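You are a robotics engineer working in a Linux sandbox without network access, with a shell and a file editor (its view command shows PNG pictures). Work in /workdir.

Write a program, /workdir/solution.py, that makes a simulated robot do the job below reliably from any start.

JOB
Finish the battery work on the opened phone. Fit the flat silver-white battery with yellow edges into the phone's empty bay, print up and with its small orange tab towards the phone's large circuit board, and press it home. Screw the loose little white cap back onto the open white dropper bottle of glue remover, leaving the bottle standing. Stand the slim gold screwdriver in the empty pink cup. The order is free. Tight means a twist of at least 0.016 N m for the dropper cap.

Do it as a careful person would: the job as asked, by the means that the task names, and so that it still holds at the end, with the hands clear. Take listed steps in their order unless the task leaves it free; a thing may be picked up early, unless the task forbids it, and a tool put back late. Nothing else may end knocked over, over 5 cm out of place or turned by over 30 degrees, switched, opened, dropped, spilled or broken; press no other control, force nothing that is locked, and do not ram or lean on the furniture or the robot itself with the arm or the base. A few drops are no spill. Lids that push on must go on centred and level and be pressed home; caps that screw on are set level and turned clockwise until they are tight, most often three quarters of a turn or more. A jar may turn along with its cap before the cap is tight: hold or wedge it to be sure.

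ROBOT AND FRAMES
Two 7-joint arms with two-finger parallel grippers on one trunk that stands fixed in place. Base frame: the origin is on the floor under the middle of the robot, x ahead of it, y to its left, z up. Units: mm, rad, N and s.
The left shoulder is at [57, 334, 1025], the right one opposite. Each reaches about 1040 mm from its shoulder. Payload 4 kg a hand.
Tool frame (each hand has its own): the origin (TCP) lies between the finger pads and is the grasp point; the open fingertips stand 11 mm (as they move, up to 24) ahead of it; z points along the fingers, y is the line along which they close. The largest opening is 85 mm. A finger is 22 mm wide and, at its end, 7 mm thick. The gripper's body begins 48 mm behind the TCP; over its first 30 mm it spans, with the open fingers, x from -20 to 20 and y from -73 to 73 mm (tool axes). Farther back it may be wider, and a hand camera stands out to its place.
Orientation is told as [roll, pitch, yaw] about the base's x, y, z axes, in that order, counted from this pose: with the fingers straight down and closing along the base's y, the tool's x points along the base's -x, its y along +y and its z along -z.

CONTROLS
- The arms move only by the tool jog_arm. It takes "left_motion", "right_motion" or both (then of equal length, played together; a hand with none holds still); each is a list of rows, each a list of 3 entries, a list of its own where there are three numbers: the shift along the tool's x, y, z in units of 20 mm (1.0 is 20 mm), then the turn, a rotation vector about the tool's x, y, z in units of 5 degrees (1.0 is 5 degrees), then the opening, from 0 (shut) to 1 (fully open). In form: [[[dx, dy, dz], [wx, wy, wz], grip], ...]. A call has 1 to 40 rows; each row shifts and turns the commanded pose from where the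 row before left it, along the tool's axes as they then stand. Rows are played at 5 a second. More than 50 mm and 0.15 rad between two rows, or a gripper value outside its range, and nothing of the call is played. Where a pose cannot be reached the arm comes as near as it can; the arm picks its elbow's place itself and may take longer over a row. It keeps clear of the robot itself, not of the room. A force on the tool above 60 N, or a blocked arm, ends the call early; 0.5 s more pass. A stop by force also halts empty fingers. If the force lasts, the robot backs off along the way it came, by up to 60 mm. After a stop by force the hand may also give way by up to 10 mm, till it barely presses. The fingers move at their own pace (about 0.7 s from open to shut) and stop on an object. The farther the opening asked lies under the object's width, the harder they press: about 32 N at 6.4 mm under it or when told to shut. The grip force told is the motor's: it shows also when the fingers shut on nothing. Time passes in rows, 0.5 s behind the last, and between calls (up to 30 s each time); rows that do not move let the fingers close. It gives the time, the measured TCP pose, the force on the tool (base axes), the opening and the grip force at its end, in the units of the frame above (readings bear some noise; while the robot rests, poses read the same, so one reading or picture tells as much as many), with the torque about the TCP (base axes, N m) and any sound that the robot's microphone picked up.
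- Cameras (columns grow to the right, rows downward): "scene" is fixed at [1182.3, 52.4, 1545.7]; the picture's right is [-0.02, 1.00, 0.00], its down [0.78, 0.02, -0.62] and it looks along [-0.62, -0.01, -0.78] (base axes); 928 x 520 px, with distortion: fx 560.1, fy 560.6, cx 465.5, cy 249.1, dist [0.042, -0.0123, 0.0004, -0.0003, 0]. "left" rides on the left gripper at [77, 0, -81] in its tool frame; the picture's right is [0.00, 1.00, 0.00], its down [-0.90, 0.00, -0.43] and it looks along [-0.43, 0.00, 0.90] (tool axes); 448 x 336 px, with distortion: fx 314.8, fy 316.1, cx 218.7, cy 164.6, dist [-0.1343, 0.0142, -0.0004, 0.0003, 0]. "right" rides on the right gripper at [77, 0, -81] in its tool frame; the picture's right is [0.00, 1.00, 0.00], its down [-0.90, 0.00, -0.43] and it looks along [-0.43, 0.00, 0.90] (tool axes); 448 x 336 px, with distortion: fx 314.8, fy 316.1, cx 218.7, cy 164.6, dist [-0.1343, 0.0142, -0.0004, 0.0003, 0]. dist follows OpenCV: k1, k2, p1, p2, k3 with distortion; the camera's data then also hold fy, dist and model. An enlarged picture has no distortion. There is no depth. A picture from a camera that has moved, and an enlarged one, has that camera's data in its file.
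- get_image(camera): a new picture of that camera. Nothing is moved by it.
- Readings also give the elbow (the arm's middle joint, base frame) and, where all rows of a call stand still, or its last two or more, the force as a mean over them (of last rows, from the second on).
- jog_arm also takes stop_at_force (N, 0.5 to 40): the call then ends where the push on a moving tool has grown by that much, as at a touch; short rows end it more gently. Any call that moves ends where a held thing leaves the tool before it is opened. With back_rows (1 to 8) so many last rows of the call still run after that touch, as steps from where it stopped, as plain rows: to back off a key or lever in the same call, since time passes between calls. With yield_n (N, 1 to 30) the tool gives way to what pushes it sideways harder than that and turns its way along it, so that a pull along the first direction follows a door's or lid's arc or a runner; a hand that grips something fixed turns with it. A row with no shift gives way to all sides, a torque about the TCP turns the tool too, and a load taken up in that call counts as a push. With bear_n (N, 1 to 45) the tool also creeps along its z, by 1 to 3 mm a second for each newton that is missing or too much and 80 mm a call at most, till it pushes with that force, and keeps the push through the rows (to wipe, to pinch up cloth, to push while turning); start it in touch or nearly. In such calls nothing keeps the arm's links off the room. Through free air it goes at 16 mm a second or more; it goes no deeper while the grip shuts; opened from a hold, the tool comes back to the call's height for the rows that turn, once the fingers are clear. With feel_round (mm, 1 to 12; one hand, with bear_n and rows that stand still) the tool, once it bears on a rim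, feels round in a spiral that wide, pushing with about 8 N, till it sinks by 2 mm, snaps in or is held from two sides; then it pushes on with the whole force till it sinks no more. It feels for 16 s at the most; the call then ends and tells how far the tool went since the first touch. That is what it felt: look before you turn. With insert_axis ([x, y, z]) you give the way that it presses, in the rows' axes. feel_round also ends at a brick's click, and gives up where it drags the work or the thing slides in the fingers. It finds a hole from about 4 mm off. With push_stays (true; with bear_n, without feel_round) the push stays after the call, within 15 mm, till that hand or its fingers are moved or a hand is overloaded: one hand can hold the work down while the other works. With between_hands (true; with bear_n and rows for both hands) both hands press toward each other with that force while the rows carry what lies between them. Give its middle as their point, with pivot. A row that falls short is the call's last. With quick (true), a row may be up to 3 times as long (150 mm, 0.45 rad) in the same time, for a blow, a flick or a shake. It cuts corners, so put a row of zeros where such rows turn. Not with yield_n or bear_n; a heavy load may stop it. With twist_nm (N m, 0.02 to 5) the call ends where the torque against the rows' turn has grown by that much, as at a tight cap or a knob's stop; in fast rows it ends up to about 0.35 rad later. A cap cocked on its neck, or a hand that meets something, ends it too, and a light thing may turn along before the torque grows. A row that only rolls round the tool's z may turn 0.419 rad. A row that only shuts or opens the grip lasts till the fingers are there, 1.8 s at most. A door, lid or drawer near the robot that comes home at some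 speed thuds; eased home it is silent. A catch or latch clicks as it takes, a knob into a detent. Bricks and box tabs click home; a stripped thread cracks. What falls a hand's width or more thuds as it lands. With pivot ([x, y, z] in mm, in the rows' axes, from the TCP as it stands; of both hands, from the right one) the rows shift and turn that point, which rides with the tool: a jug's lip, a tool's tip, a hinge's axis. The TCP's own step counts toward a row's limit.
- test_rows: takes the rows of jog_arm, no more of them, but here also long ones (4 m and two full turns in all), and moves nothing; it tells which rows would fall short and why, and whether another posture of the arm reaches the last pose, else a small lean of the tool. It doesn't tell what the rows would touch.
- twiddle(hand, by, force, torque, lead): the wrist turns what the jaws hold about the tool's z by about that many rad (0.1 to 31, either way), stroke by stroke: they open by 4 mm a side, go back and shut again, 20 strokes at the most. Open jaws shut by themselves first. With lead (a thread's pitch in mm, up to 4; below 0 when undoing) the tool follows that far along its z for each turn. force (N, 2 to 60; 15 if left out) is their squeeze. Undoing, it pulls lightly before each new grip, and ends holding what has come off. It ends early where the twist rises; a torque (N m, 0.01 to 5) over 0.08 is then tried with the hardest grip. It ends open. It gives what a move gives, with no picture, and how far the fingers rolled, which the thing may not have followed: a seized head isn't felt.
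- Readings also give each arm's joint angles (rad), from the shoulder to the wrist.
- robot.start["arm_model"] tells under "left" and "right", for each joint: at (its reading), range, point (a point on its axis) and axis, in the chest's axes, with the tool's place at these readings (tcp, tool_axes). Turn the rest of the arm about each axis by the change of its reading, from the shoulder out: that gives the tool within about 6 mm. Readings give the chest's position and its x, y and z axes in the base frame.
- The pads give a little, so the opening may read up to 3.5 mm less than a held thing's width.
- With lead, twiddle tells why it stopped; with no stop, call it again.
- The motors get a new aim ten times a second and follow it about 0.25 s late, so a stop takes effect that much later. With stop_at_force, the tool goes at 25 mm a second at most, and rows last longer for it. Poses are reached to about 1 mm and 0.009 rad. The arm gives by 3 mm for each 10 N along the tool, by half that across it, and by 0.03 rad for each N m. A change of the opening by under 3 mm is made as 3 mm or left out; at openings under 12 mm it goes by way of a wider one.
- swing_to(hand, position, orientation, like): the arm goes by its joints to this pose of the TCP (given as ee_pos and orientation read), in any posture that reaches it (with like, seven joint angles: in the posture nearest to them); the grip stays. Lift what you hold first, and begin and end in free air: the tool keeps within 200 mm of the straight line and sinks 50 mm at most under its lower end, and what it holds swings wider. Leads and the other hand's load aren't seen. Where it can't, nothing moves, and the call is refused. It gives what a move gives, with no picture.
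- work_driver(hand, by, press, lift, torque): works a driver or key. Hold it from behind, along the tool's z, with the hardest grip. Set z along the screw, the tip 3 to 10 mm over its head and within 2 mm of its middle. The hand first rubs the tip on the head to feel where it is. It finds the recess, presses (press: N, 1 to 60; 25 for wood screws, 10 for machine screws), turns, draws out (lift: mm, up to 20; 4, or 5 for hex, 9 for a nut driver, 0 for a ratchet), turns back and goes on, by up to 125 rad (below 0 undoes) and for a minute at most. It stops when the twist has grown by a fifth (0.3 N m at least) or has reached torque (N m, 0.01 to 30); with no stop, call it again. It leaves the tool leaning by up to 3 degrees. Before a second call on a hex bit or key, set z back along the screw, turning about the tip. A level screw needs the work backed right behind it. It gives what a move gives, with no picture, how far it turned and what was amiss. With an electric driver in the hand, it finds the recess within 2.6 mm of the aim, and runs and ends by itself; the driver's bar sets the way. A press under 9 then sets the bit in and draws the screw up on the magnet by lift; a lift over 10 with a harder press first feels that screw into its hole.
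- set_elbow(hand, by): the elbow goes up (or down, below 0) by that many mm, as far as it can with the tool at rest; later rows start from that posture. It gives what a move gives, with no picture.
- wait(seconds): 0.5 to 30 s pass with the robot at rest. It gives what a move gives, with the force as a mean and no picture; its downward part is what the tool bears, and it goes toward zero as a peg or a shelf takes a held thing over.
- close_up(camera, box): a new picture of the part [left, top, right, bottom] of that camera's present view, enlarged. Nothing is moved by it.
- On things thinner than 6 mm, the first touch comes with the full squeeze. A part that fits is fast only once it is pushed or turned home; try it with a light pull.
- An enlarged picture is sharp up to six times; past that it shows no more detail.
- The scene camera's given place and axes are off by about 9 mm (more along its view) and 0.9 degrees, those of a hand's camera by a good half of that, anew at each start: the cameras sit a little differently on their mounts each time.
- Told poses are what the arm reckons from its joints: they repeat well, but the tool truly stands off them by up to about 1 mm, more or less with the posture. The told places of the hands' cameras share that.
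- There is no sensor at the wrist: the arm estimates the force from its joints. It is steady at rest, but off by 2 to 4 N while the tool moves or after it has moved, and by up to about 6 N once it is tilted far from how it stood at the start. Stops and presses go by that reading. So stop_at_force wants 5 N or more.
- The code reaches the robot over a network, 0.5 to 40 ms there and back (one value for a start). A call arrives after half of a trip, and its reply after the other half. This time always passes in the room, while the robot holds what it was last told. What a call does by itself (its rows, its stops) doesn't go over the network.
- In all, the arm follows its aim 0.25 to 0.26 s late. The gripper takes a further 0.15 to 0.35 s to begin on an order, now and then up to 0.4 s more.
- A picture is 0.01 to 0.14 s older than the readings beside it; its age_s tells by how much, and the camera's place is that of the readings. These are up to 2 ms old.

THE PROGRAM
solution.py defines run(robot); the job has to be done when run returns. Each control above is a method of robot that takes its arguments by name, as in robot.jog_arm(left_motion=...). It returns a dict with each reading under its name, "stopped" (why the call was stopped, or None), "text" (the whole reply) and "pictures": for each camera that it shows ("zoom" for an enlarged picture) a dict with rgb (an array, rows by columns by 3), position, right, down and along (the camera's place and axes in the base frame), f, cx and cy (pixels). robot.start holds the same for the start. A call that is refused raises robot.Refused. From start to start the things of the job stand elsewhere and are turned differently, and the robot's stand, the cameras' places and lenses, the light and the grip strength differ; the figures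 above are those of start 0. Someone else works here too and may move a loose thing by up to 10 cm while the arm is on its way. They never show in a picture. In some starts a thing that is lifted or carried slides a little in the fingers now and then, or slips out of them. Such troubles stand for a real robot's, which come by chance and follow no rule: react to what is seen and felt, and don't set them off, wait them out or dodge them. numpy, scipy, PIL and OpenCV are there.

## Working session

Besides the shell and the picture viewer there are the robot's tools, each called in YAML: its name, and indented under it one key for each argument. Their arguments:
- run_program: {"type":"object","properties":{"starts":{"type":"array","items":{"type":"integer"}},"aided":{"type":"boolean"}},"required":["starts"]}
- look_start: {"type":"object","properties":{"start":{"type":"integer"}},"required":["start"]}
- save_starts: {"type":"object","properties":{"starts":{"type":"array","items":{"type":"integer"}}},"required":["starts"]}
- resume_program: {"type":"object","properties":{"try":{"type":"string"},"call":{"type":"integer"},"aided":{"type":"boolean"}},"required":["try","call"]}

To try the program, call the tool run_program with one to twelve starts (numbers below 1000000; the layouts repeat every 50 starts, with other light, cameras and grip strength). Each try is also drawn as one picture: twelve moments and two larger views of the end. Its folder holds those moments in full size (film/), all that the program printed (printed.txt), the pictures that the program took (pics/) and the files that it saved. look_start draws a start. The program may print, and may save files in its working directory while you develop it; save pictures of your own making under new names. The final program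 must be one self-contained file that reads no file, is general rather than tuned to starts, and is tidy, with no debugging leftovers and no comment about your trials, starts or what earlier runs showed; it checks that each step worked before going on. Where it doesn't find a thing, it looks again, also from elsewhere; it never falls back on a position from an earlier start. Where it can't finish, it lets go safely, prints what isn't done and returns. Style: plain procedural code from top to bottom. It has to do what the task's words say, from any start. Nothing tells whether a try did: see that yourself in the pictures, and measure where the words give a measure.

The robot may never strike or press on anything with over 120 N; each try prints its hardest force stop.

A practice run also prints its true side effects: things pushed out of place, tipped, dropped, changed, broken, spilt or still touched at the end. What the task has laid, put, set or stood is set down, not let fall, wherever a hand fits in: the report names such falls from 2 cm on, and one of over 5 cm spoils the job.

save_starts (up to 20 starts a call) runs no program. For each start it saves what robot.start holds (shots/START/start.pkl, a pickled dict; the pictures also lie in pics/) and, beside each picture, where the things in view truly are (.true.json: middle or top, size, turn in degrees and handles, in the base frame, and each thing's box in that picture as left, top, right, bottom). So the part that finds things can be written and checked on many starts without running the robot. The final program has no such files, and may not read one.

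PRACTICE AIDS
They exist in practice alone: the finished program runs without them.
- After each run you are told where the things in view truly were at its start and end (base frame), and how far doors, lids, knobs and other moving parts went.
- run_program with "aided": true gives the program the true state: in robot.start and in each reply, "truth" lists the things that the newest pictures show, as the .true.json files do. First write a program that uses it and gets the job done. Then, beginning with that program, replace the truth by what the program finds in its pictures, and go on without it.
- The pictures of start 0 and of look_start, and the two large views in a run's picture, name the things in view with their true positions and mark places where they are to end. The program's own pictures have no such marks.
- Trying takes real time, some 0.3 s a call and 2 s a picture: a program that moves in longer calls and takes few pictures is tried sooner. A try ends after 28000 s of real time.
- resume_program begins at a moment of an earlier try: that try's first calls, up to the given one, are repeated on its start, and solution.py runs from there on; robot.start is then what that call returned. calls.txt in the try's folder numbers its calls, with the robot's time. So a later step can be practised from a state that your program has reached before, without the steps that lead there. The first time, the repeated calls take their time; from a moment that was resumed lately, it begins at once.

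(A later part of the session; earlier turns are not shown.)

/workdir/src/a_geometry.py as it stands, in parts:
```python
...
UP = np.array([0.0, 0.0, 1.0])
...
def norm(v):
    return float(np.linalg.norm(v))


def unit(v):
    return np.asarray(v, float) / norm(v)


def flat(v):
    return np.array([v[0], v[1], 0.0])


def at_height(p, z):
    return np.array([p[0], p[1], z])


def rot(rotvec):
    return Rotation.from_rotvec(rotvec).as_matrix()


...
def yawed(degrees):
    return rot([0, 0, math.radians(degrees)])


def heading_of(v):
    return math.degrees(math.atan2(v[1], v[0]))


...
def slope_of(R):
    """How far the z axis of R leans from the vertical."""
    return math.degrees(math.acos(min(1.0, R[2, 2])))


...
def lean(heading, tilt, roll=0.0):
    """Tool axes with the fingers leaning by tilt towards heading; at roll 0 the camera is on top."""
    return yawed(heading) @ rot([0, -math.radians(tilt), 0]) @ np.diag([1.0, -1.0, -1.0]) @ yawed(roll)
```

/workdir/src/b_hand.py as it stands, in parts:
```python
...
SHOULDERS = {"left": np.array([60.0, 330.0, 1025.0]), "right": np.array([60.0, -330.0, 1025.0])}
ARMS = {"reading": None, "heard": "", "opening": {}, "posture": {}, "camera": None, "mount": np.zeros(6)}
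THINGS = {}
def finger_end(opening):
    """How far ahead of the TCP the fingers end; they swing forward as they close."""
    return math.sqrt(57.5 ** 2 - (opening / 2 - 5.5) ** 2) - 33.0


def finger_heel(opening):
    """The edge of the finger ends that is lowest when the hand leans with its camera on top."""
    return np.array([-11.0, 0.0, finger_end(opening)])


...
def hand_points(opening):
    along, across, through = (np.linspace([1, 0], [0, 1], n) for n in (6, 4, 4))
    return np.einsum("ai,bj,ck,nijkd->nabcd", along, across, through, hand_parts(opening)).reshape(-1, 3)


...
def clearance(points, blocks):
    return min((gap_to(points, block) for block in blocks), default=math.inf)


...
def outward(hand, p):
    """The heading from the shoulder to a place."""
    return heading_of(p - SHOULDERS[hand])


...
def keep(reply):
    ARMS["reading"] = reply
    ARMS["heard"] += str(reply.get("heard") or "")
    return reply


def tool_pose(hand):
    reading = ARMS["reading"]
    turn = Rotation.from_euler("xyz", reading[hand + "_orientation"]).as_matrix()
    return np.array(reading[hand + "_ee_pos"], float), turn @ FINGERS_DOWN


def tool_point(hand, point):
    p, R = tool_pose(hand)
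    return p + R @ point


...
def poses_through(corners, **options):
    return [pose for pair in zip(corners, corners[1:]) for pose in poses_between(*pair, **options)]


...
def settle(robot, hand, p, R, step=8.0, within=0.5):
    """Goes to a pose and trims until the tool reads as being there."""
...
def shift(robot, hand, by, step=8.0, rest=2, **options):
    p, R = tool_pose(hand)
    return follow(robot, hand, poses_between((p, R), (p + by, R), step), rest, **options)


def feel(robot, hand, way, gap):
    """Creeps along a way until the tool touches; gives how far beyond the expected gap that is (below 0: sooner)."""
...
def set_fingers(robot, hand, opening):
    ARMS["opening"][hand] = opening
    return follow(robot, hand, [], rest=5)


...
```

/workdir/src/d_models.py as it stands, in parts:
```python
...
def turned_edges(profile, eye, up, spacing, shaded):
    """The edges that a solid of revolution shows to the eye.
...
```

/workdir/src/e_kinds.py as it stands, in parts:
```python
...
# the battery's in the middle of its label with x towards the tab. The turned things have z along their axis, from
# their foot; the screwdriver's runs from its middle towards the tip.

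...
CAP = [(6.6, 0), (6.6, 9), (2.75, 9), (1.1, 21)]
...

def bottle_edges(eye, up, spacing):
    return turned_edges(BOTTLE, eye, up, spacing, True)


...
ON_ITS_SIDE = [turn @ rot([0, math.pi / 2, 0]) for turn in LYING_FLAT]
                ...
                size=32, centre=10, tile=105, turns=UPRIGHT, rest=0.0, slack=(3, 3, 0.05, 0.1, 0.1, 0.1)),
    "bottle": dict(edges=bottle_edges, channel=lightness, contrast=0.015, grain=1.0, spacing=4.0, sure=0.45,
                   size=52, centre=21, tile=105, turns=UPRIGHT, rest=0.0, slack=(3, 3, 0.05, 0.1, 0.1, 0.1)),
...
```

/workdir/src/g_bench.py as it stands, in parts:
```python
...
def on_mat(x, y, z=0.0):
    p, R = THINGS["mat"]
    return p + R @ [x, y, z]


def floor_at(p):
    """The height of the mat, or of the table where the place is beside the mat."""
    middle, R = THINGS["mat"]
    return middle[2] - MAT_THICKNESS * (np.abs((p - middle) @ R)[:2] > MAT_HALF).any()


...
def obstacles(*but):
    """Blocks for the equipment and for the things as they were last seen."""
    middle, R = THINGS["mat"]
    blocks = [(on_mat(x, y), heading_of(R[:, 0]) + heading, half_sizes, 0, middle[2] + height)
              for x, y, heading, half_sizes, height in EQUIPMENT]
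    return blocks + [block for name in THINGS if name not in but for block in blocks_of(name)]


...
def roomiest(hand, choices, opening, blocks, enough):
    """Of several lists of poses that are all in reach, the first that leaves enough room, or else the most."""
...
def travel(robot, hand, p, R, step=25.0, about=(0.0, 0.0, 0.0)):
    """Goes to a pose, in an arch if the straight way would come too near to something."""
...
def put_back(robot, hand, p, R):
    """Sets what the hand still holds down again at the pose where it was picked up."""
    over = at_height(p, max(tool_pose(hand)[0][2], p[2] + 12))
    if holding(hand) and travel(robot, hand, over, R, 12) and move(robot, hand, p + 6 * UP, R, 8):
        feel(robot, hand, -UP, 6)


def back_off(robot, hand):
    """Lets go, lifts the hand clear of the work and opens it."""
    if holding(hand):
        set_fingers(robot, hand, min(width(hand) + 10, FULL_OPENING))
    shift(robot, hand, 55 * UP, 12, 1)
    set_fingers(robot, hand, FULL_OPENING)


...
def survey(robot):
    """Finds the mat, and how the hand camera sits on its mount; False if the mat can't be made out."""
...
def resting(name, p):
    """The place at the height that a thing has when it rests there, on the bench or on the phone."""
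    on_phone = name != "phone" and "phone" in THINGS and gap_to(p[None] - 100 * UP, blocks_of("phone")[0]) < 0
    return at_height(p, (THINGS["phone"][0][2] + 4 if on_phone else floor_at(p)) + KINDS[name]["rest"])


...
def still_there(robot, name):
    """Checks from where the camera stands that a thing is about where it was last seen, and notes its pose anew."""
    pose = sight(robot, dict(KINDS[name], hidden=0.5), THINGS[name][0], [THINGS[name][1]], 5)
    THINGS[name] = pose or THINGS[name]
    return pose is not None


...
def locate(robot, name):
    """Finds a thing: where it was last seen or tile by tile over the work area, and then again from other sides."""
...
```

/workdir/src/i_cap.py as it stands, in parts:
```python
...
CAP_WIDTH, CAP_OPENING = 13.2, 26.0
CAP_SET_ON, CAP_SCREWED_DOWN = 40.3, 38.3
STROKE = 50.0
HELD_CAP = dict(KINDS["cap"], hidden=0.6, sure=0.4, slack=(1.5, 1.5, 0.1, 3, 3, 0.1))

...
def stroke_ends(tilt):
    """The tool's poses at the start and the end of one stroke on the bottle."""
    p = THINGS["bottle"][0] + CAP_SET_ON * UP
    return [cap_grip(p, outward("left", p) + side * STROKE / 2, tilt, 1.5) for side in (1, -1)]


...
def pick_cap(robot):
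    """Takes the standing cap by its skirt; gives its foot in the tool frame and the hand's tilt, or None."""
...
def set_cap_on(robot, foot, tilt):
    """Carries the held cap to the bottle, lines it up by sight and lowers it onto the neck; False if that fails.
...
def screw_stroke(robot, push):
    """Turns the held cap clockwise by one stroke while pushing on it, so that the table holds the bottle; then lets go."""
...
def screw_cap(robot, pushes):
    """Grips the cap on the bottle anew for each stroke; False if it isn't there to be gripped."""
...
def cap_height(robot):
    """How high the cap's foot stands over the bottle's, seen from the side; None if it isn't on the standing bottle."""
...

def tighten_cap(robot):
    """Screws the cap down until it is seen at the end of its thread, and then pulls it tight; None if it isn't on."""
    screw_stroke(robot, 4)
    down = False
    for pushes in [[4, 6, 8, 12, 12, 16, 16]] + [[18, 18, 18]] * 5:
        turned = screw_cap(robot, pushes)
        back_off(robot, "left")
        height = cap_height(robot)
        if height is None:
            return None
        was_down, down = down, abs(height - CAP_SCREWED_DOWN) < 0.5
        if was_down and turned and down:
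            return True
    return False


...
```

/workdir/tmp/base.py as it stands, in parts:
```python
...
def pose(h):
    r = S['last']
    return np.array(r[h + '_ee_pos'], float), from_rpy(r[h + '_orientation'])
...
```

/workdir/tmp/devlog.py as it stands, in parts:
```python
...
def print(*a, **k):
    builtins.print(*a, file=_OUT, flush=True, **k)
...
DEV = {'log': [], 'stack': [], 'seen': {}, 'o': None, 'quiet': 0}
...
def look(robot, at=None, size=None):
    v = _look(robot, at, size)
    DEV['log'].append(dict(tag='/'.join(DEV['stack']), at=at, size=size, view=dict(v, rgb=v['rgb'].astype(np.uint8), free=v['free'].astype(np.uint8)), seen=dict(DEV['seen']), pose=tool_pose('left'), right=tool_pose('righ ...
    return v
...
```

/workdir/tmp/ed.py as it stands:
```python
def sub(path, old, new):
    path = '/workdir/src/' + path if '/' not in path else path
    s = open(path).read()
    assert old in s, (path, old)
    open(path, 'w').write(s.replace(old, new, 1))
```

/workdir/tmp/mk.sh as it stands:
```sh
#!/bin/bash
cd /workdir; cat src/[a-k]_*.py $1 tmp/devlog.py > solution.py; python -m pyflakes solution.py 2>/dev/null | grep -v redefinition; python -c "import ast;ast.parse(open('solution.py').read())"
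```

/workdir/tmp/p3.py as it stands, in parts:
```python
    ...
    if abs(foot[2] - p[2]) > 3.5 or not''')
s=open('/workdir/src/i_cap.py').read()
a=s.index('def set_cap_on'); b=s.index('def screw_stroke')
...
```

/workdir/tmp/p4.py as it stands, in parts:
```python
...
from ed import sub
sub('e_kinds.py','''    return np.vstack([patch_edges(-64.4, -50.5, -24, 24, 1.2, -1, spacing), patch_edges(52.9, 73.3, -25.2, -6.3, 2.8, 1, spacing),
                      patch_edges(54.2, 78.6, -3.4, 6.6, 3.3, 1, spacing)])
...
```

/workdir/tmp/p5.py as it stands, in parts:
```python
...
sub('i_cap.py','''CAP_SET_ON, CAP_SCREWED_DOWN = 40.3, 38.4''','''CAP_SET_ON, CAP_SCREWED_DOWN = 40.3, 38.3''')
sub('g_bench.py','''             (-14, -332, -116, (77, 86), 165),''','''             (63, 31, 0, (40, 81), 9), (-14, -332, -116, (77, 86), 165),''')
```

```bash
cd /workdir; rm -rf tmp/src_ctx6; cp -r src tmp/src_ctx6; python - <<'E'
import sys; sys.path.insert(0,'tmp')
from ed import sub
sub('e_kinds.py','''def bottle_edges(''','''def fallen_cap_edges(eye, up, spacing):
    return turned_edges(np.subtract(CAP, (0, 4.5)), eye, up, spacing, True)


def bottle_edges(''')
sub('e_kinds.py',"""# their foot; the screwdriver's runs from its middle towards the tip.""","""# their foot, or from the middle of its skirt for the fallen cap; the screwdriver's runs from its middle towards the tip.""")
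sub('e_kinds.py','''    "bottle": dict(''','''    "fallen cap": dict(edges=fallen_cap_edges, channel=lightness, contrast=0.015, grain=0.8, spacing=2.5, sure=0.55,
                       size=40, centre=0, tile=105, turns=ON_ITS_SIDE[::3], rest=6.6, slack=(3, 3, 0.3, 8, 0.5, 0.1)),
    "bottle": dict(''')
s=open('src/i_cap.py').read()
s=s[:s.index('def tighten_cap')]+'''def carry_cap(robot):
    """Moves the standing cap onto the bottle and screws it down, or else back."""
    grip = pick_cap(robot)
    if grip:
        picked_at = tool_pose("left")
        THINGS.pop("cap")
        if set_cap_on(robot, *grip):
            screw_stroke(robot, 4)
            screw_cap(robot, [4, 6, 8, 12, 12, 16, 16])
        else:
            put_back(robot, "left", *picked_at)
            THINGS["cap"] = resting("cap", tool_point("left", grip[0])), np.eye(3)


def ways_to_right_cap(spots):
    """The tool's poses across the fallen cap's skirt, and tipped over so that the cap is about upright at one of the spots."""
    p, R = THINGS["fallen cap"]
    axis = unit(flat(R[:, 2]))
    for (along, across), spot, aside in itertools.product(FALLEN_CAP_GRIPS, spots + [p], (0, 25, -25)):
        swing, side = rot(math.radians(across) * axis), 1 if along < 0 else -1
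        turn, tipped = swing @ lean(heading_of(axis), along), lean(outward("left", spot) + aside, min(90 + along, 73))
        lowest_corner = p + (1 + 2.5 * side) * axis - (6.6 - abs(across) / 4) * swing @ UP
        yield [(lowest_corner - turn @ [11 * side, 0, finger_end(CAP_WIDTH)], turn),
               (resting("cap", spot) + 8 * UP - tipped @ finger_heel(CAP_WIDTH), tipped)]


def right_cap(robot, spots):
    """Stands the fallen cap on its foot again; it tips the last of the way by itself when the fingers open."""
    way = roomiest("left", ways_to_right_cap(spots), 22, obstacles(), 4)
    if not way:
        return
    ((p, R), (q, Q)), before = way, THINGS["fallen cap"][0]
    ARMS["opening"]["left"] = 50.0
    if not (travel(robot, "left", p + 55 * UP, R) and still_there(robot, "fallen cap")):
        return
    ARMS["opening"]["left"] = 22.0
    if settle(robot, "left", p + flat(THINGS.pop("fallen cap")[0] - before) + 8 * UP, R) and feel(robot, "left", -UP, 8) > -4:
        set_fingers(robot, "left", 0)
        shift(robot, "left", 20 * UP, 6, 1)
        put_back(robot, "left", q, Q)
        THINGS["cap"] = resting("cap", tool_point("left", finger_heel(CAP_WIDTH))), np.eye(3)


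def close_bottle(robot):
    """Sets the cap on the bottle and screws it tight; after each step a new look tells what is left to do.

    The cap counts as tight when it has been pulled on after it was seen at the end of its thread, and is still there.
    """
    spots, pulled = [], False
    for _ in range(14):
        if not locate(robot, "bottle"):
            return False
        height = None if "cap" in THINGS else cap_height(robot)
        down = height is not None and abs(height - CAP_SCREWED_DOWN) < 0.5
        if down and pulled:
            return True
        pulled = False
        if height is not None:
            pulled = screw_cap(robot, [18, 18, 18]) and down
        elif locate(robot, "cap"):
            spots.append(THINGS["cap"][0])
            carry_cap(robot)
        elif locate(robot, "fallen cap"):
            right_cap(robot, spots)
        else:
            return False
        back_off(robot, "left")
    return False
'''
s=s.replace('''HELD_CAP = ''','''# Grips on the fallen cap, the best first: the hand's lean towards the spout, and across it.
FALLEN_CAP_GRIPS = sorted(itertools.product(range(-40, 36, 5), range(-18, 19, 3)), key=lambda grip: abs(grip[0]) / 2 + abs(grip[1]))
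HELD_CAP = ''',1)
open('src/i_cap.py','w').write(s)
E
sed -n '/^def screw_cap/,/^def cap_height/p' src/i_cap.py
```

```text
def screw_cap(robot, pushes):
    """Grips the cap on the bottle anew for each stroke; False if it isn't there to be gripped."""
    for push in pushes:
        tilts = screwing_tilts()
        ARMS["opening"]["left"] = CAP_OPENING
        if not tilts or not move(robot, "left", *stroke_ends(tilts[0])[0], 8, finger_heel(CAP_WIDTH)):
            return False
        bottle = THINGS["bottle"][0]
        cap = sight(robot, dict(KINDS["cap"], hidden=0.6, sure=0.45), bottle + 39 * UP, UPRIGHT, 4)
        if cap:
            THINGS["bottle"] = at_height(cap[0], bottle[2]), np.eye(3)
        settle(robot, "left", *stroke_ends(tilts[0])[0])
        set_fingers(robot, "left", 0)
        if abs(width("left") - CAP_WIDTH) > 2.5:
            return False
        THINGS["bottle"] = at_height(screw_stroke(robot, push), bottle[2]), np.eye(3)
    return True


def cap_height(robot):
```

```bash
cd /workdir; python - <<'E'
import sys; sys.path.insert(0,'tmp')
from ed import sub
sub('i_cap.py','resting("cap", spot) + 8 * UP','resting("cap", spot) + 4 * UP')
sub('i_cap.py','''    ((p, R), (q, Q)), before = way, THINGS["fallen cap"][0]
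''','''    (p, R), before, unrolled = way[0], THINGS["fallen cap"][0], tool_pose("left")[1]
''')
sub('i_cap.py','''        shift(robot, "left", 20 * UP, 6, 1)
        put_back(robot, "left", q, Q)
''','''        shift(robot, "left", 20 * UP, 6, 1)
        travel(robot, "left", tool_pose("left")[0], unrolled)
        put_back(robot, "left", *way[1])
''')
sub('g_bench.py','"""Sets what the hand still holds down again at the pose where it was picked up."""','"""Sets what the hand still holds down on the bench, which it meets with the tool at about this pose."""')
E
sed -i 's/put_back(/set_down(/g' src/*.py
sed -i "s/'put_')/'put_', 'set_down', 'carry_c')/" tmp/devlog.py
cat > tmp/c10.py <<'E'
from off import *
for f in ('i_cap',): exec(open('/workdir/src/%s.py'%f).read())
import random
random.seed(1)
for ox in (-50,0,50):
  THINGS.clear(); THINGS['mat']=np.array([851.+ox,-24,762.5]),yawed(2)
  THINGS['phone']=on_mat(-12,-11,6.5),yawed(-9)
  res=[]
  for n in range(60):
    THINGS['bottle']=resting('bottle',on_mat(random.uniform(-60,43),random.uniform(185,260))),np.eye(3)
    spot=resting('cap',on_mat(-61,224))
    if norm(spot-THINGS['bottle'][0])<30: continue
    while True:
        p=resting('fallen cap',(spot+THINGS['bottle'][0])/2+[random.gauss(-10,35),random.gauss(0,35),0])
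        if clearance(p[None],obstacles())>7 and p[0]>755+ox+8: break
    h=random.uniform(-180,180)
    THINGS['fallen cap']=p,yawed(h)@rot([0,math.pi/2,0])
    t=time.time(); way=roomiest('left',ways_to_right_cap([spot]),22,obstacles(),4); t=time.time()-t
    if not way: print('none',(p-THINGS['mat'][0]).round(),round(h),'d',round(norm(flat(p-SHOULDERS['left']))),'clr',round(clearance(p[None],obstacles())),'%.1f'%t); res.append((99,0,0,t)); continue
    (a,A),(b,B)=way
    d=slope_of(B@A.T@THINGS['fallen cap'][1])
    un=lean(outward('left',p)-25,60)
    poses=poses_through([(a+20*UP,A),(a+20*UP,un),(at_height(b,a[2]+20),B)])
    low=min((hand_points(13)@R.T+q)[:,2].min() for q,R in poses)-floor_at(p)
    low0=(hand_points(22)@A.T+a)[:,2].min()-floor_at(p)
    res.append((d,low,low0,t))
  res=np.array(res); print(ox,len(res),'delta',np.sort(res[:,0]).round()); ok=res[:,0]<99; print('low',res[ok,1].min(),'low0',res[ok,2].min(),res[ok,2].max(),'t',res[:,3].max())
E
cd tmp; python c10.py
```

```text
none [-51. 273.   4.] 138 d 695 clr 9 2.6
none [-59. 264.   4.] -16 d 688 clr 17 2.3
none [-29. 273.   4.] -38 d 717 clr 12 1.9
none [ -5. 277.   4.] -44 d 740 clr 11 1.5
-50 46 delta [ 2.  2.  2.  2.  7.  7.  7.  7.  7. 12. 12. 12. 12. 12. 12. 17. 17. 17. 17. 17. 17. 17. 17. 17. 17. 17. 17. 17. 17. 17. 17. 17. 17. 22. 22. 22. 22. 27. 27. 32. 32. 42. 99. 99. 99. 99.]
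low 14.492936339575522 low0 -0.7413433241890743 0.253125213007138 t 2.5982847213745117
none [-37. 226.   4.] 174 d 764 clr 12 1.8
none [ 24. 197.   4.] 89 d 830 clr 38 0.1
none [-11. 220.   4.] -30 d 792 clr 16 1.1
none [  5. 227.   4.] -3 d 807 clr 9 1.0
none [-32. 277.   4.] 11 d 763 clr 7 1.5
none [  5. 278.   4.] -6 d 799 clr 10 1.2
0 52 delta [ 0.  0.  0.  0.  0.  0.  2.  2.  2.  2.  2.  7. 12. 12. 12. 12. 17. 17. 17. 17. 17. 17. 17. 17. 17. 22. 22. 22. 22. 22. 22. 22. 27. 27. 27. 27. 27. 32. 32. 32. 32. 32. 32. 37. 37. 52. 99. 99. 99.
 99. 99. 99.]
low 15.360741981497313 low0 -0.7751098143090758 0.25216199515102744 t 1.7603940963745117
none [-21. 211.   4.] -100 d 832 clr 33 0.1
none [ 21. 224.   4.] 113 d 872 clr 10 0.1
none [-52. 267.   4.] 29 d 794 clr 15 1.0
none [ 12. 179.   4.] -125 d 871 clr 29 0.1
none [-50. 203.   4.] -158 d 805 clr 13 1.1
none [-58. 265.   4.] 22 d 788 clr 16 1.1
none [-44. 216.   4.] 11 d 809 clr 14 1.0
none [-49. 203.   4.] 9 d 806 clr 18 1.0
none [-17. 278.   4.] -63 d 828 clr 8 0.3
none [ 19. 209.   4.] -132 d 872 clr 35 0.1
none [ 10. 222.   4.] 73 d 861 clr 13 0.1
none [-44. 165.   4.] -118 d 819 clr 17 0.1
none [ -9. 269.   4.] 97 d 836 clr 18 0.1
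none [-23. 248.   4.] 69 d 824 clr 37 0.1
none [  7. 238.   4.] 24 d 855 clr 16 0.3
none [  9. 189.   4.] 61 d 866 clr 35 0.1
50 54 delta [ 0.  0.  0.  0.  0.  0.  0.  0.  0.  0.  0.  0.  0.  2.  2. 12. 17. 17. 17. 17. 17. 17. 22. 32. 37. 42. 47. 47. 47. 47. 47. 52. 52. 52. 52. 52. 52. 52. 99. 99. 99. 99. 99. 99. 99. 99. 99. 99. 99.
 99. 99. 99. 99. 99.]
low 15.83402276792549 low0 -0.7751098143090758 0.2445001805284619 t 1.6527528762817383
```

```bash
cd /workdir; cat > tmp/t_right.py <<'E'

import random
def run(robot):
    keep(robot.start); survey(robot); spots = []; n = 0
    locate(robot, 'phone')
    for _ in range(12):
        if n >= 4: break
        if not locate(robot, "bottle"): break
        look(robot)
        if not spots or DEV['seen']['cap']['tilt'] < 10:
            if not locate(robot, 'cap'): break
            spots = spots or [THINGS['cap'][0]]
            grip = pick_cap(robot)
            if not grip: back_off(robot, 'left'); continue
            foot, tilt = grip
            THINGS.pop('cap'); R = stroke_ends(tilt)[0][1]
            shift(robot, "left", 30 * UP, 12, 1)
            p = spots[0] + [random.uniform(15, 45), random.uniform(-40, 10), 40]
            R = rot([math.radians(random.uniform(-10, 10)), 0, 0]) @ lean(random.uniform(-40, 20), tilt + 15)
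            travel(robot, 'left', p - R @ foot, R, 15)
            set_fingers(robot, 'left', 26); back_off(robot, 'left'); look(robot)
            print('DROP', DEV['seen']['cap'])
        else:
            THINGS.pop('cap', None); n += 1
            if not locate(robot, 'fallen cap'): break
            right_cap(robot, spots); back_off(robot, 'left'); look(robot)
            print('RIGHTED', DEV['seen']['cap'], THINGS.get('cap', [0])[0])
E
tmp/mk.sh tmp/t_right.py
```

```text
(no output)
```

run_program:
  starts: [10,14,26,34]
  aided: true

```text
start 10: the program ran to its end; ended at 300 s after 259 calls; force stops 0; side effects: none; picture: runs/032_start10/film.png
truly, at the start (base frame, mm): opened phone middle [851.0, -87.0, 772.0], turned -99.0 degrees; glue remover bottle middle [890.0, 164.0, 779.0], turned -164.0 degrees; precision screwdriver middle [775.0, -203.0, 767.0], turned 0.0 degrees; cup top [825.0, -210.0, 767.0], turned -90.0 degrees; air flow dial middle [783.0, -332.0, 834.0], turned to 120.0 degrees (shut 0.0, open 240.0); hot air handpiece middle [780.0, -439.0, 854.0], turned -108.0 degrees; charging port board middle [782.0, -76.0, 768.0], turned -99.0 degrees; pen cup middle [825.0, -210.0, 793.0], turned -90.0 degrees; glue wad middle [831.0, -244.0, 763.0], turned -91.0 degrees; volume key middle [858.0, -150.0, 764.0], turned -90.0 degrees; rubber scrap middle [856.0, -246.0, 761.0], turned -90.0 degrees; hot air station middle [838.0, -401.0, 843.0], turned -114.0 degrees; earthing lead middle [744.0, -400.0, 701.0]; repair mat middle [851.0, -74.0, 761.0], turned -88.0 degrees; phone battery middle [817.0, 35.0, 765.0], turned -90.0 degrees; dropper cap middle [790.0, 150.0, 770.0], turned -90.0 degrees
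truly, at the end (base frame, mm): opened phone middle [851.0, -87.0, 772.0], turned -99.0 degrees; glue remover bottle middle [890.0, 164.0, 779.0], turned -164.0 degrees; precision screwdriver middle [775.0, -203.0, 767.0], turned 0.0 degrees; near holder jaw middle [834.0, 249.0, 776.0], slid to 0.0 (shut -18.0, open 18.0); near clamp screw middle [786.0, 243.0, 772.0], turned to -0.0 degrees (shut -3240.0, open 3240.0); far holder jaw middle [903.0, 258.0, 776.0], slid to 0.0 (shut -18.0, open 18.0); tape scrap middle [819.0, 127.0, 760.0], turned -90.0 degrees; board holder middle [868.0, 265.0, 770.0], turned -83.0 degrees; wire offcut middle [931.0, 158.0, 761.0], turned -90.0 degrees; wire scrap middle [844.0, 95.0, 760.0], turned -90.0 degrees; dropper cap middle [937.0, 127.0, 766.0], turned 110.0 degrees; foam scrap middle [897.0, 98.0, 761.0], turned -90.0 degrees; far clamp screw middle [952.0, 265.0, 772.0], turned to 0.0 degrees (shut -3240.0, open 3240.0); dropper cap middle [995.0, 113.0, 811.0], turned -90.0 degrees; flux bottle middle [995.0, 113.0, 780.0], turned -90.0 degrees; phone battery middle [817.0, 35.0, 765.0], turned -90.0 degrees
truly, parts that move: air flow dial turns from 0 (shut) to 240 (open) degrees: 120 at the start, 120 to 120 on the way, 120 at the end; near clamp screw turns from -3240 (shut) to 3240 (open) degrees: -0 at the start, -0 to -0 on the way, -0 at the end; near holder jaw slides from -18 (shut) to 18 (open) mm: 0 at the start, 0 to 0 on the way, 0 at the end; far holder jaw slides from -18 (shut) to 18 (open) mm: 0 at the start, 0 to 0 on the way, 0 at the end; temperature down key slides from 0 (shut) to 2 (open) mm: -0 at the start, -0 to -0 on the way, -0 at the end; temperature up key slides from 0 (shut) to 2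 (open) mm: -0 at the start, -0 to -0 on the way, -0 at the end; pump dish slides from 0 (shut) to 7 (open) mm: -0 at the start, -0 to -0 on the way, -0 at the end; far clamp screw turns from -3240 (shut) to 3240 (open) degrees: 0 at the start, 0 to 0 on the way, 0 at the end

start 14: the program ran to its end; ended at 543 s after 430 calls; force stops 0; side effects: none; picture: runs/032_start14/film.png
truly, at the start (base frame, mm): opened phone middle [851.0, -37.0, 772.0], turned -99.0 degrees; glue remover bottle middle [885.0, 179.0, 779.0], turned 130.0 degrees; precision screwdriver middle [775.0, -153.0, 767.0], turned 0.0 degrees; cup top [862.0, -160.0, 767.0], turned 4.0 degrees; temperature up key middle [783.0, -295.0, 868.0], slid to -0.0 (shut 0.0, open 2.0); warm preset key middle [770.0, -324.0, 868.0], slid to -0.0 (shut 0.0, open 2.0); air flow dial middle [783.0, -282.0, 834.0], turned to 120.0 degrees (shut 0.0, open 240.0); station power switch middle [768.0, -323.0, 829.0], turned to 12.0 degrees (shut -12.0, open 12.0); hot air handpiece middle [780.0, -389.0, 854.0], turned -108.0 degrees; charging port board middle [782.0, -26.0, 768.0], turned -99.0 degrees; near clamp screw middle [786.0, 293.0, 772.0], turned to -0.0 degrees (shut -3240.0, open 3240.0); dropper cap middle [790.0, 200.0, 770.0], turned -90.0 degrees; glue wad middle [831.0, -194.0, 763.0], turned -91.0 degrees; pen cup middle [862.0, -160.0, 793.0], turned 4.0 degrees; hot air station middle [838.0, -351.0, 843.0], turned -114.0 degrees; rubber scrap middle [856.0, -196.0, 761.0], turned -90.0 degrees
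truly, at the end (base frame, mm): opened phone middle [851.0, -37.0, 772.0], turned -99.0 degrees; glue remover bottle middle [885.0, 179.0, 779.0], turned 130.0 degrees; precision screwdriver middle [775.0, -153.0, 767.0], turned 0.0 degrees; temperature up key middle [783.0, -295.0, 868.0], slid to -0.0 (shut 0.0, open 2.0); air flow dial middle [783.0, -282.0, 834.0], turned to 120.0 degrees (shut 0.0, open 240.0); warm preset key middle [770.0, -324.0, 868.0], slid to -0.0 (shut 0.0, open 2.0); station power switch middle [768.0, -323.0, 829.0], turned to 12.0 degrees (shut -12.0, open 12.0); pen cup middle [862.0, -160.0, 793.0], turned 4.0 degrees; hot air station middle [838.0, -351.0, 843.0], turned -114.0 degrees; glue wad middle [831.0, -194.0, 763.0], turned -91.0 degrees; rubber scrap middle [856.0, -196.0, 761.0], turned -90.0 degrees; pump dish middle [983.0, -199.0, 862.0], slid to -0.0 (shut 0.0, open 7.0); hot air handpiece middle [780.0, -389.0, 854.0], turned -108.0 degrees; steel bracket middle [878.0, -258.0, 760.0], turned -90.0 degrees; glue scrap middle [906.0, -178.0, 763.0], turned -90.0 degrees; volume key middle [858.0, -100.0, 764.0], turned -90.0 degrees
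truly, parts that move: temperature up key slides from 0 (shut) to 2 (open) mm: -0 at the start, -0 to -0 on the way, -0 at the end; warm preset key slides from 0 (shut) to 2 (open) mm: -0 at the start, -0 to -0 on the way, -0 at the end; air flow dial turns from 0 (shut) to 240 (open) degrees: 120 at the start, 120 to 120 on the way, 120 at the end; station power switch turns from -12 (shut) to 12 (open) degrees: 12 at the start, 12 to 12 on the way, 12 at the end; near clamp screw turns from -3240 (shut) to 3240 (open) degrees: -0 at the start, -0 to -0 on the way, -0 at the end; near holder jaw slides from -18 (shut) to 18 (open) mm: 0 at the start, 0 to 0 on the way, 0 at the end; far holder jaw slides from -18 (shut) to 18 (open) mm: 0 at the start, 0 to 0 on the way, 0 at the end; far clamp screw turns from -3240 (shut) to 3240 (open) degrees: 0 at the start, 0 to 0 on the way, 0 at the end

start 26: the program ran to its end; ended at 615 s after 502 calls; force stops 0; side effects: none; picture: runs/032_start26/film.png
truly, at the start (base frame, mm): opened phone middle [801.0, -37.0, 772.0], turned -99.0 degrees; glue remover bottle middle [843.0, 215.0, 779.0], turned 84.0 degrees; precision screwdriver middle [725.0, -153.0, 767.0], turned 0.0 degrees; cup top [775.0, -160.0, 767.0], turned -90.0 degrees; warm preset key middle [720.0, -324.0, 868.0], slid to -0.0 (shut 0.0, open 2.0); temperature up key middle [733.0, -295.0, 868.0], slid to -0.0 (shut 0.0, open 2.0); temperature down key middle [743.0, -273.0, 868.0], slid to -0.0 (shut 0.0, open 2.0); air flow dial middle [733.0, -282.0, 834.0], turned to 120.0 degrees (shut 0.0, open 240.0); station power switch middle [718.0, -323.0, 829.0], turned to 12.0 degrees (shut -12.0, open 12.0); hot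 air handpiece middle [730.0, -389.0, 854.0], turned -108.0 degrees; near clamp screw middle [736.0, 293.0, 772.0], turned to -0.0 degrees (shut -3240.0, open 3240.0); dropper cap middle [740.0, 200.0, 770.0], turned -90.0 degrees; hot air station middle [788.0, -351.0, 843.0], turned -114.0 degrees; pen cup middle [775.0, -160.0, 793.0], turned -90.0 degrees; near holder jaw middle [784.0, 299.0, 776.0], slid to 0.0 (shut -18.0, open 18.0); ribbon cable middle [725.0, 440.0, 761.0], turned 0.0 degrees
truly, at the end (base frame, mm): opened phone middle [801.0, -37.0, 772.0], turned -99.0 degrees; glue remover bottle middle [792.0, 219.0, 779.0], turned 87.0 degrees; precision screwdriver middle [725.0, -153.0, 767.0], turned 0.0 degrees; cup top [775.0, -160.0, 767.0], turned -90.0 degrees; temperature up key middle [733.0, -295.0, 868.0], slid to -0.0 (shut 0.0, open 2.0); air flow dial middle [733.0, -282.0, 834.0], turned to 120.0 degrees (shut 0.0, open 240.0); warm preset key middle [720.0, -324.0, 868.0], slid to -0.0 (shut 0.0, open 2.0); pen cup middle [775.0, -160.0, 793.0], turned -90.0 degrees; station power switch middle [718.0, -323.0, 829.0], turned to 12.0 degrees (shut -12.0, open 12.0); glue wad middle [781.0, -194.0, 763.0], turned -91.0 degrees; hot air station middle [788.0, -351.0, 843.0], turned -114.0 degrees; rubber scrap middle [806.0, -196.0, 761.0], turned -90.0 degrees; pump dish middle [933.0, -199.0, 862.0], slid to -0.0 (shut 0.0, open 7.0); volume key middle [808.0, -100.0, 764.0], turned -90.0 degrees; glue scrap middle [856.0, -178.0, 763.0], turned -90.0 degrees; steel bracket middle [828.0, -258.0, 760.0], turned -90.0 degrees
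truly, parts that move: warm preset key slides from 0 (shut) to 2 (open) mm: -0 at the start, -0 to -0 on the way, -0 at the end; temperature up key slides from 0 (shut) to 2 (open) mm: -0 at the start, -0 to -0 on the way, -0 at the end; temperature down key slides from 0 (shut) to 2 (open) mm: -0 at the start, -0 to -0 on the way, -0 at the end; air flow dial turns from 0 (shut) to 240 (open) degrees: 120 at the start, 120 to 120 on the way, 120 at the end; station power switch turns from -12 (shut) to 12 (open) degrees: 12 at the start, 12 to 12 on the way, 12 at the end; near clamp screw turns from -3240 (shut) to 3240 (open) degrees: -0 at the start, -0 to -0 on the way, -0 at the end; near holder jaw slides from -18 (shut) to 18 (open) mm: 0 at the start, 0 to 0 on the way, 0 at the end; far holder jaw slides from -18 (shut) to 18 (open) mm: 0 at the start, 0 to 0 on the way, 0 at the end

start 34: the program ran to its end; ended at 288 s after 239 calls; force stops 0; side effects: none; picture: runs/032_start34/film.png
truly, at the start (base frame, mm): opened phone middle [901.0, -37.0, 772.0], turned -99.0 degrees; glue remover bottle middle [937.0, 203.0, 779.0], turned 65.0 degrees; precision screwdriver middle [825.0, -153.0, 767.0], turned 0.0 degrees; cup top [885.0, -146.0, 767.0], turned 139.0 degrees; near clamp screw middle [836.0, 293.0, 772.0], turned to -0.0 degrees (shut -3240.0, open 3240.0); air flow dial middle [834.0, -282.0, 834.0], turned to 120.0 degrees (shut 0.0, open 240.0); station power switch middle [818.0, -323.0, 829.0], turned to 12.0 degrees (shut -12.0, open 12.0); dropper cap middle [840.0, 200.0, 770.0], turned -90.0 degrees; hot air handpiece middle [830.0, -388.0, 854.0], turned -108.0 degrees; tape scrap middle [869.0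, 177.0, 760.0], turned -90.0 degrees; near holder jaw middle [884.0, 300.0, 776.0], slid to 0.0 (shut -18.0, open 18.0); ribbon cable middle [825.0, 440.0, 761.0], turned 0.0 degrees; phone battery middle [867.0, 85.0, 765.0], turned -90.0 degrees; charging port board middle [832.0, -26.0, 768.0], turned -99.0 degrees; pen cup middle [885.0, -146.0, 793.0], turned 139.0 degrees; earthing lead middle [794.0, -350.0, 701.0]
truly, at the end (base frame, mm): opened phone middle [901.0, -37.0, 772.0], turned -99.0 degrees; glue remover bottle middle [937.0, 203.0, 779.0], turned 65.0 degrees; precision screwdriver middle [825.0, -153.0, 767.0], turned 0.0 degrees; cup top [885.0, -146.0, 767.0], turned 139.0 degrees; dropper cap middle [848.0, 200.0, 766.0], turned 85.0 degrees; tape scrap middle [868.0, 160.0, 760.0], turned -92.0 degrees; near clamp screw middle [836.0, 293.0, 772.0], turned to -0.0 degrees (shut -3240.0, open 3240.0); wire scrap middle [894.0, 146.0, 760.0], turned -90.0 degrees; near holder jaw middle [884.0, 300.0, 776.0], slid to 0.0 (shut -18.0, open 18.0); phone battery middle [867.0, 85.0, 765.0], turned -90.0 degrees; foam scrap middle [947.0, 148.0, 761.0], turned -90.0 degrees; board holder middle [917.0, 315.0, 770.0], turned -83.0 degrees; wire offcut middle [981.0, 208.0, 761.0], turned -90.0 degrees; far holder jaw middle [953.0, 308.0, 776.0], slid to 0.0 (shut -18.0, open 18.0); far clamp screw middle [1002.0, 315.0, 772.0], turned to 0.0 degrees (shut -3240.0, open 3240.0); dropper cap middle [1045.0, 163.0, 811.0], turned -90.0 degrees
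truly, parts that move: near clamp screw turns from -3240 (shut) to 3240 (open) degrees: -0 at the start, -0 to -0 on the way, -0 at the end; air flow dial turns from 0 (shut) to 240 (open) degrees: 120 at the start, 120 to 120 on the way, 120 at the end; station power switch turns from -12 (shut) to 12 (open) degrees: 12 at the start, 12 to 12 on the way, 12 at the end; near holder jaw slides from -18 (shut) to 18 (open) mm: 0 at the start, 0 to 0 on the way, 0 at the end; far holder jaw slides from -18 (shut) to 18 (open) mm: 0 at the start, 0 to 0 on the way, 0 at the end; far clamp screw turns from -3240 (shut) to 3240 (open) degrees: 0 at the start, 0 to 0 on the way, 0 at the end
```

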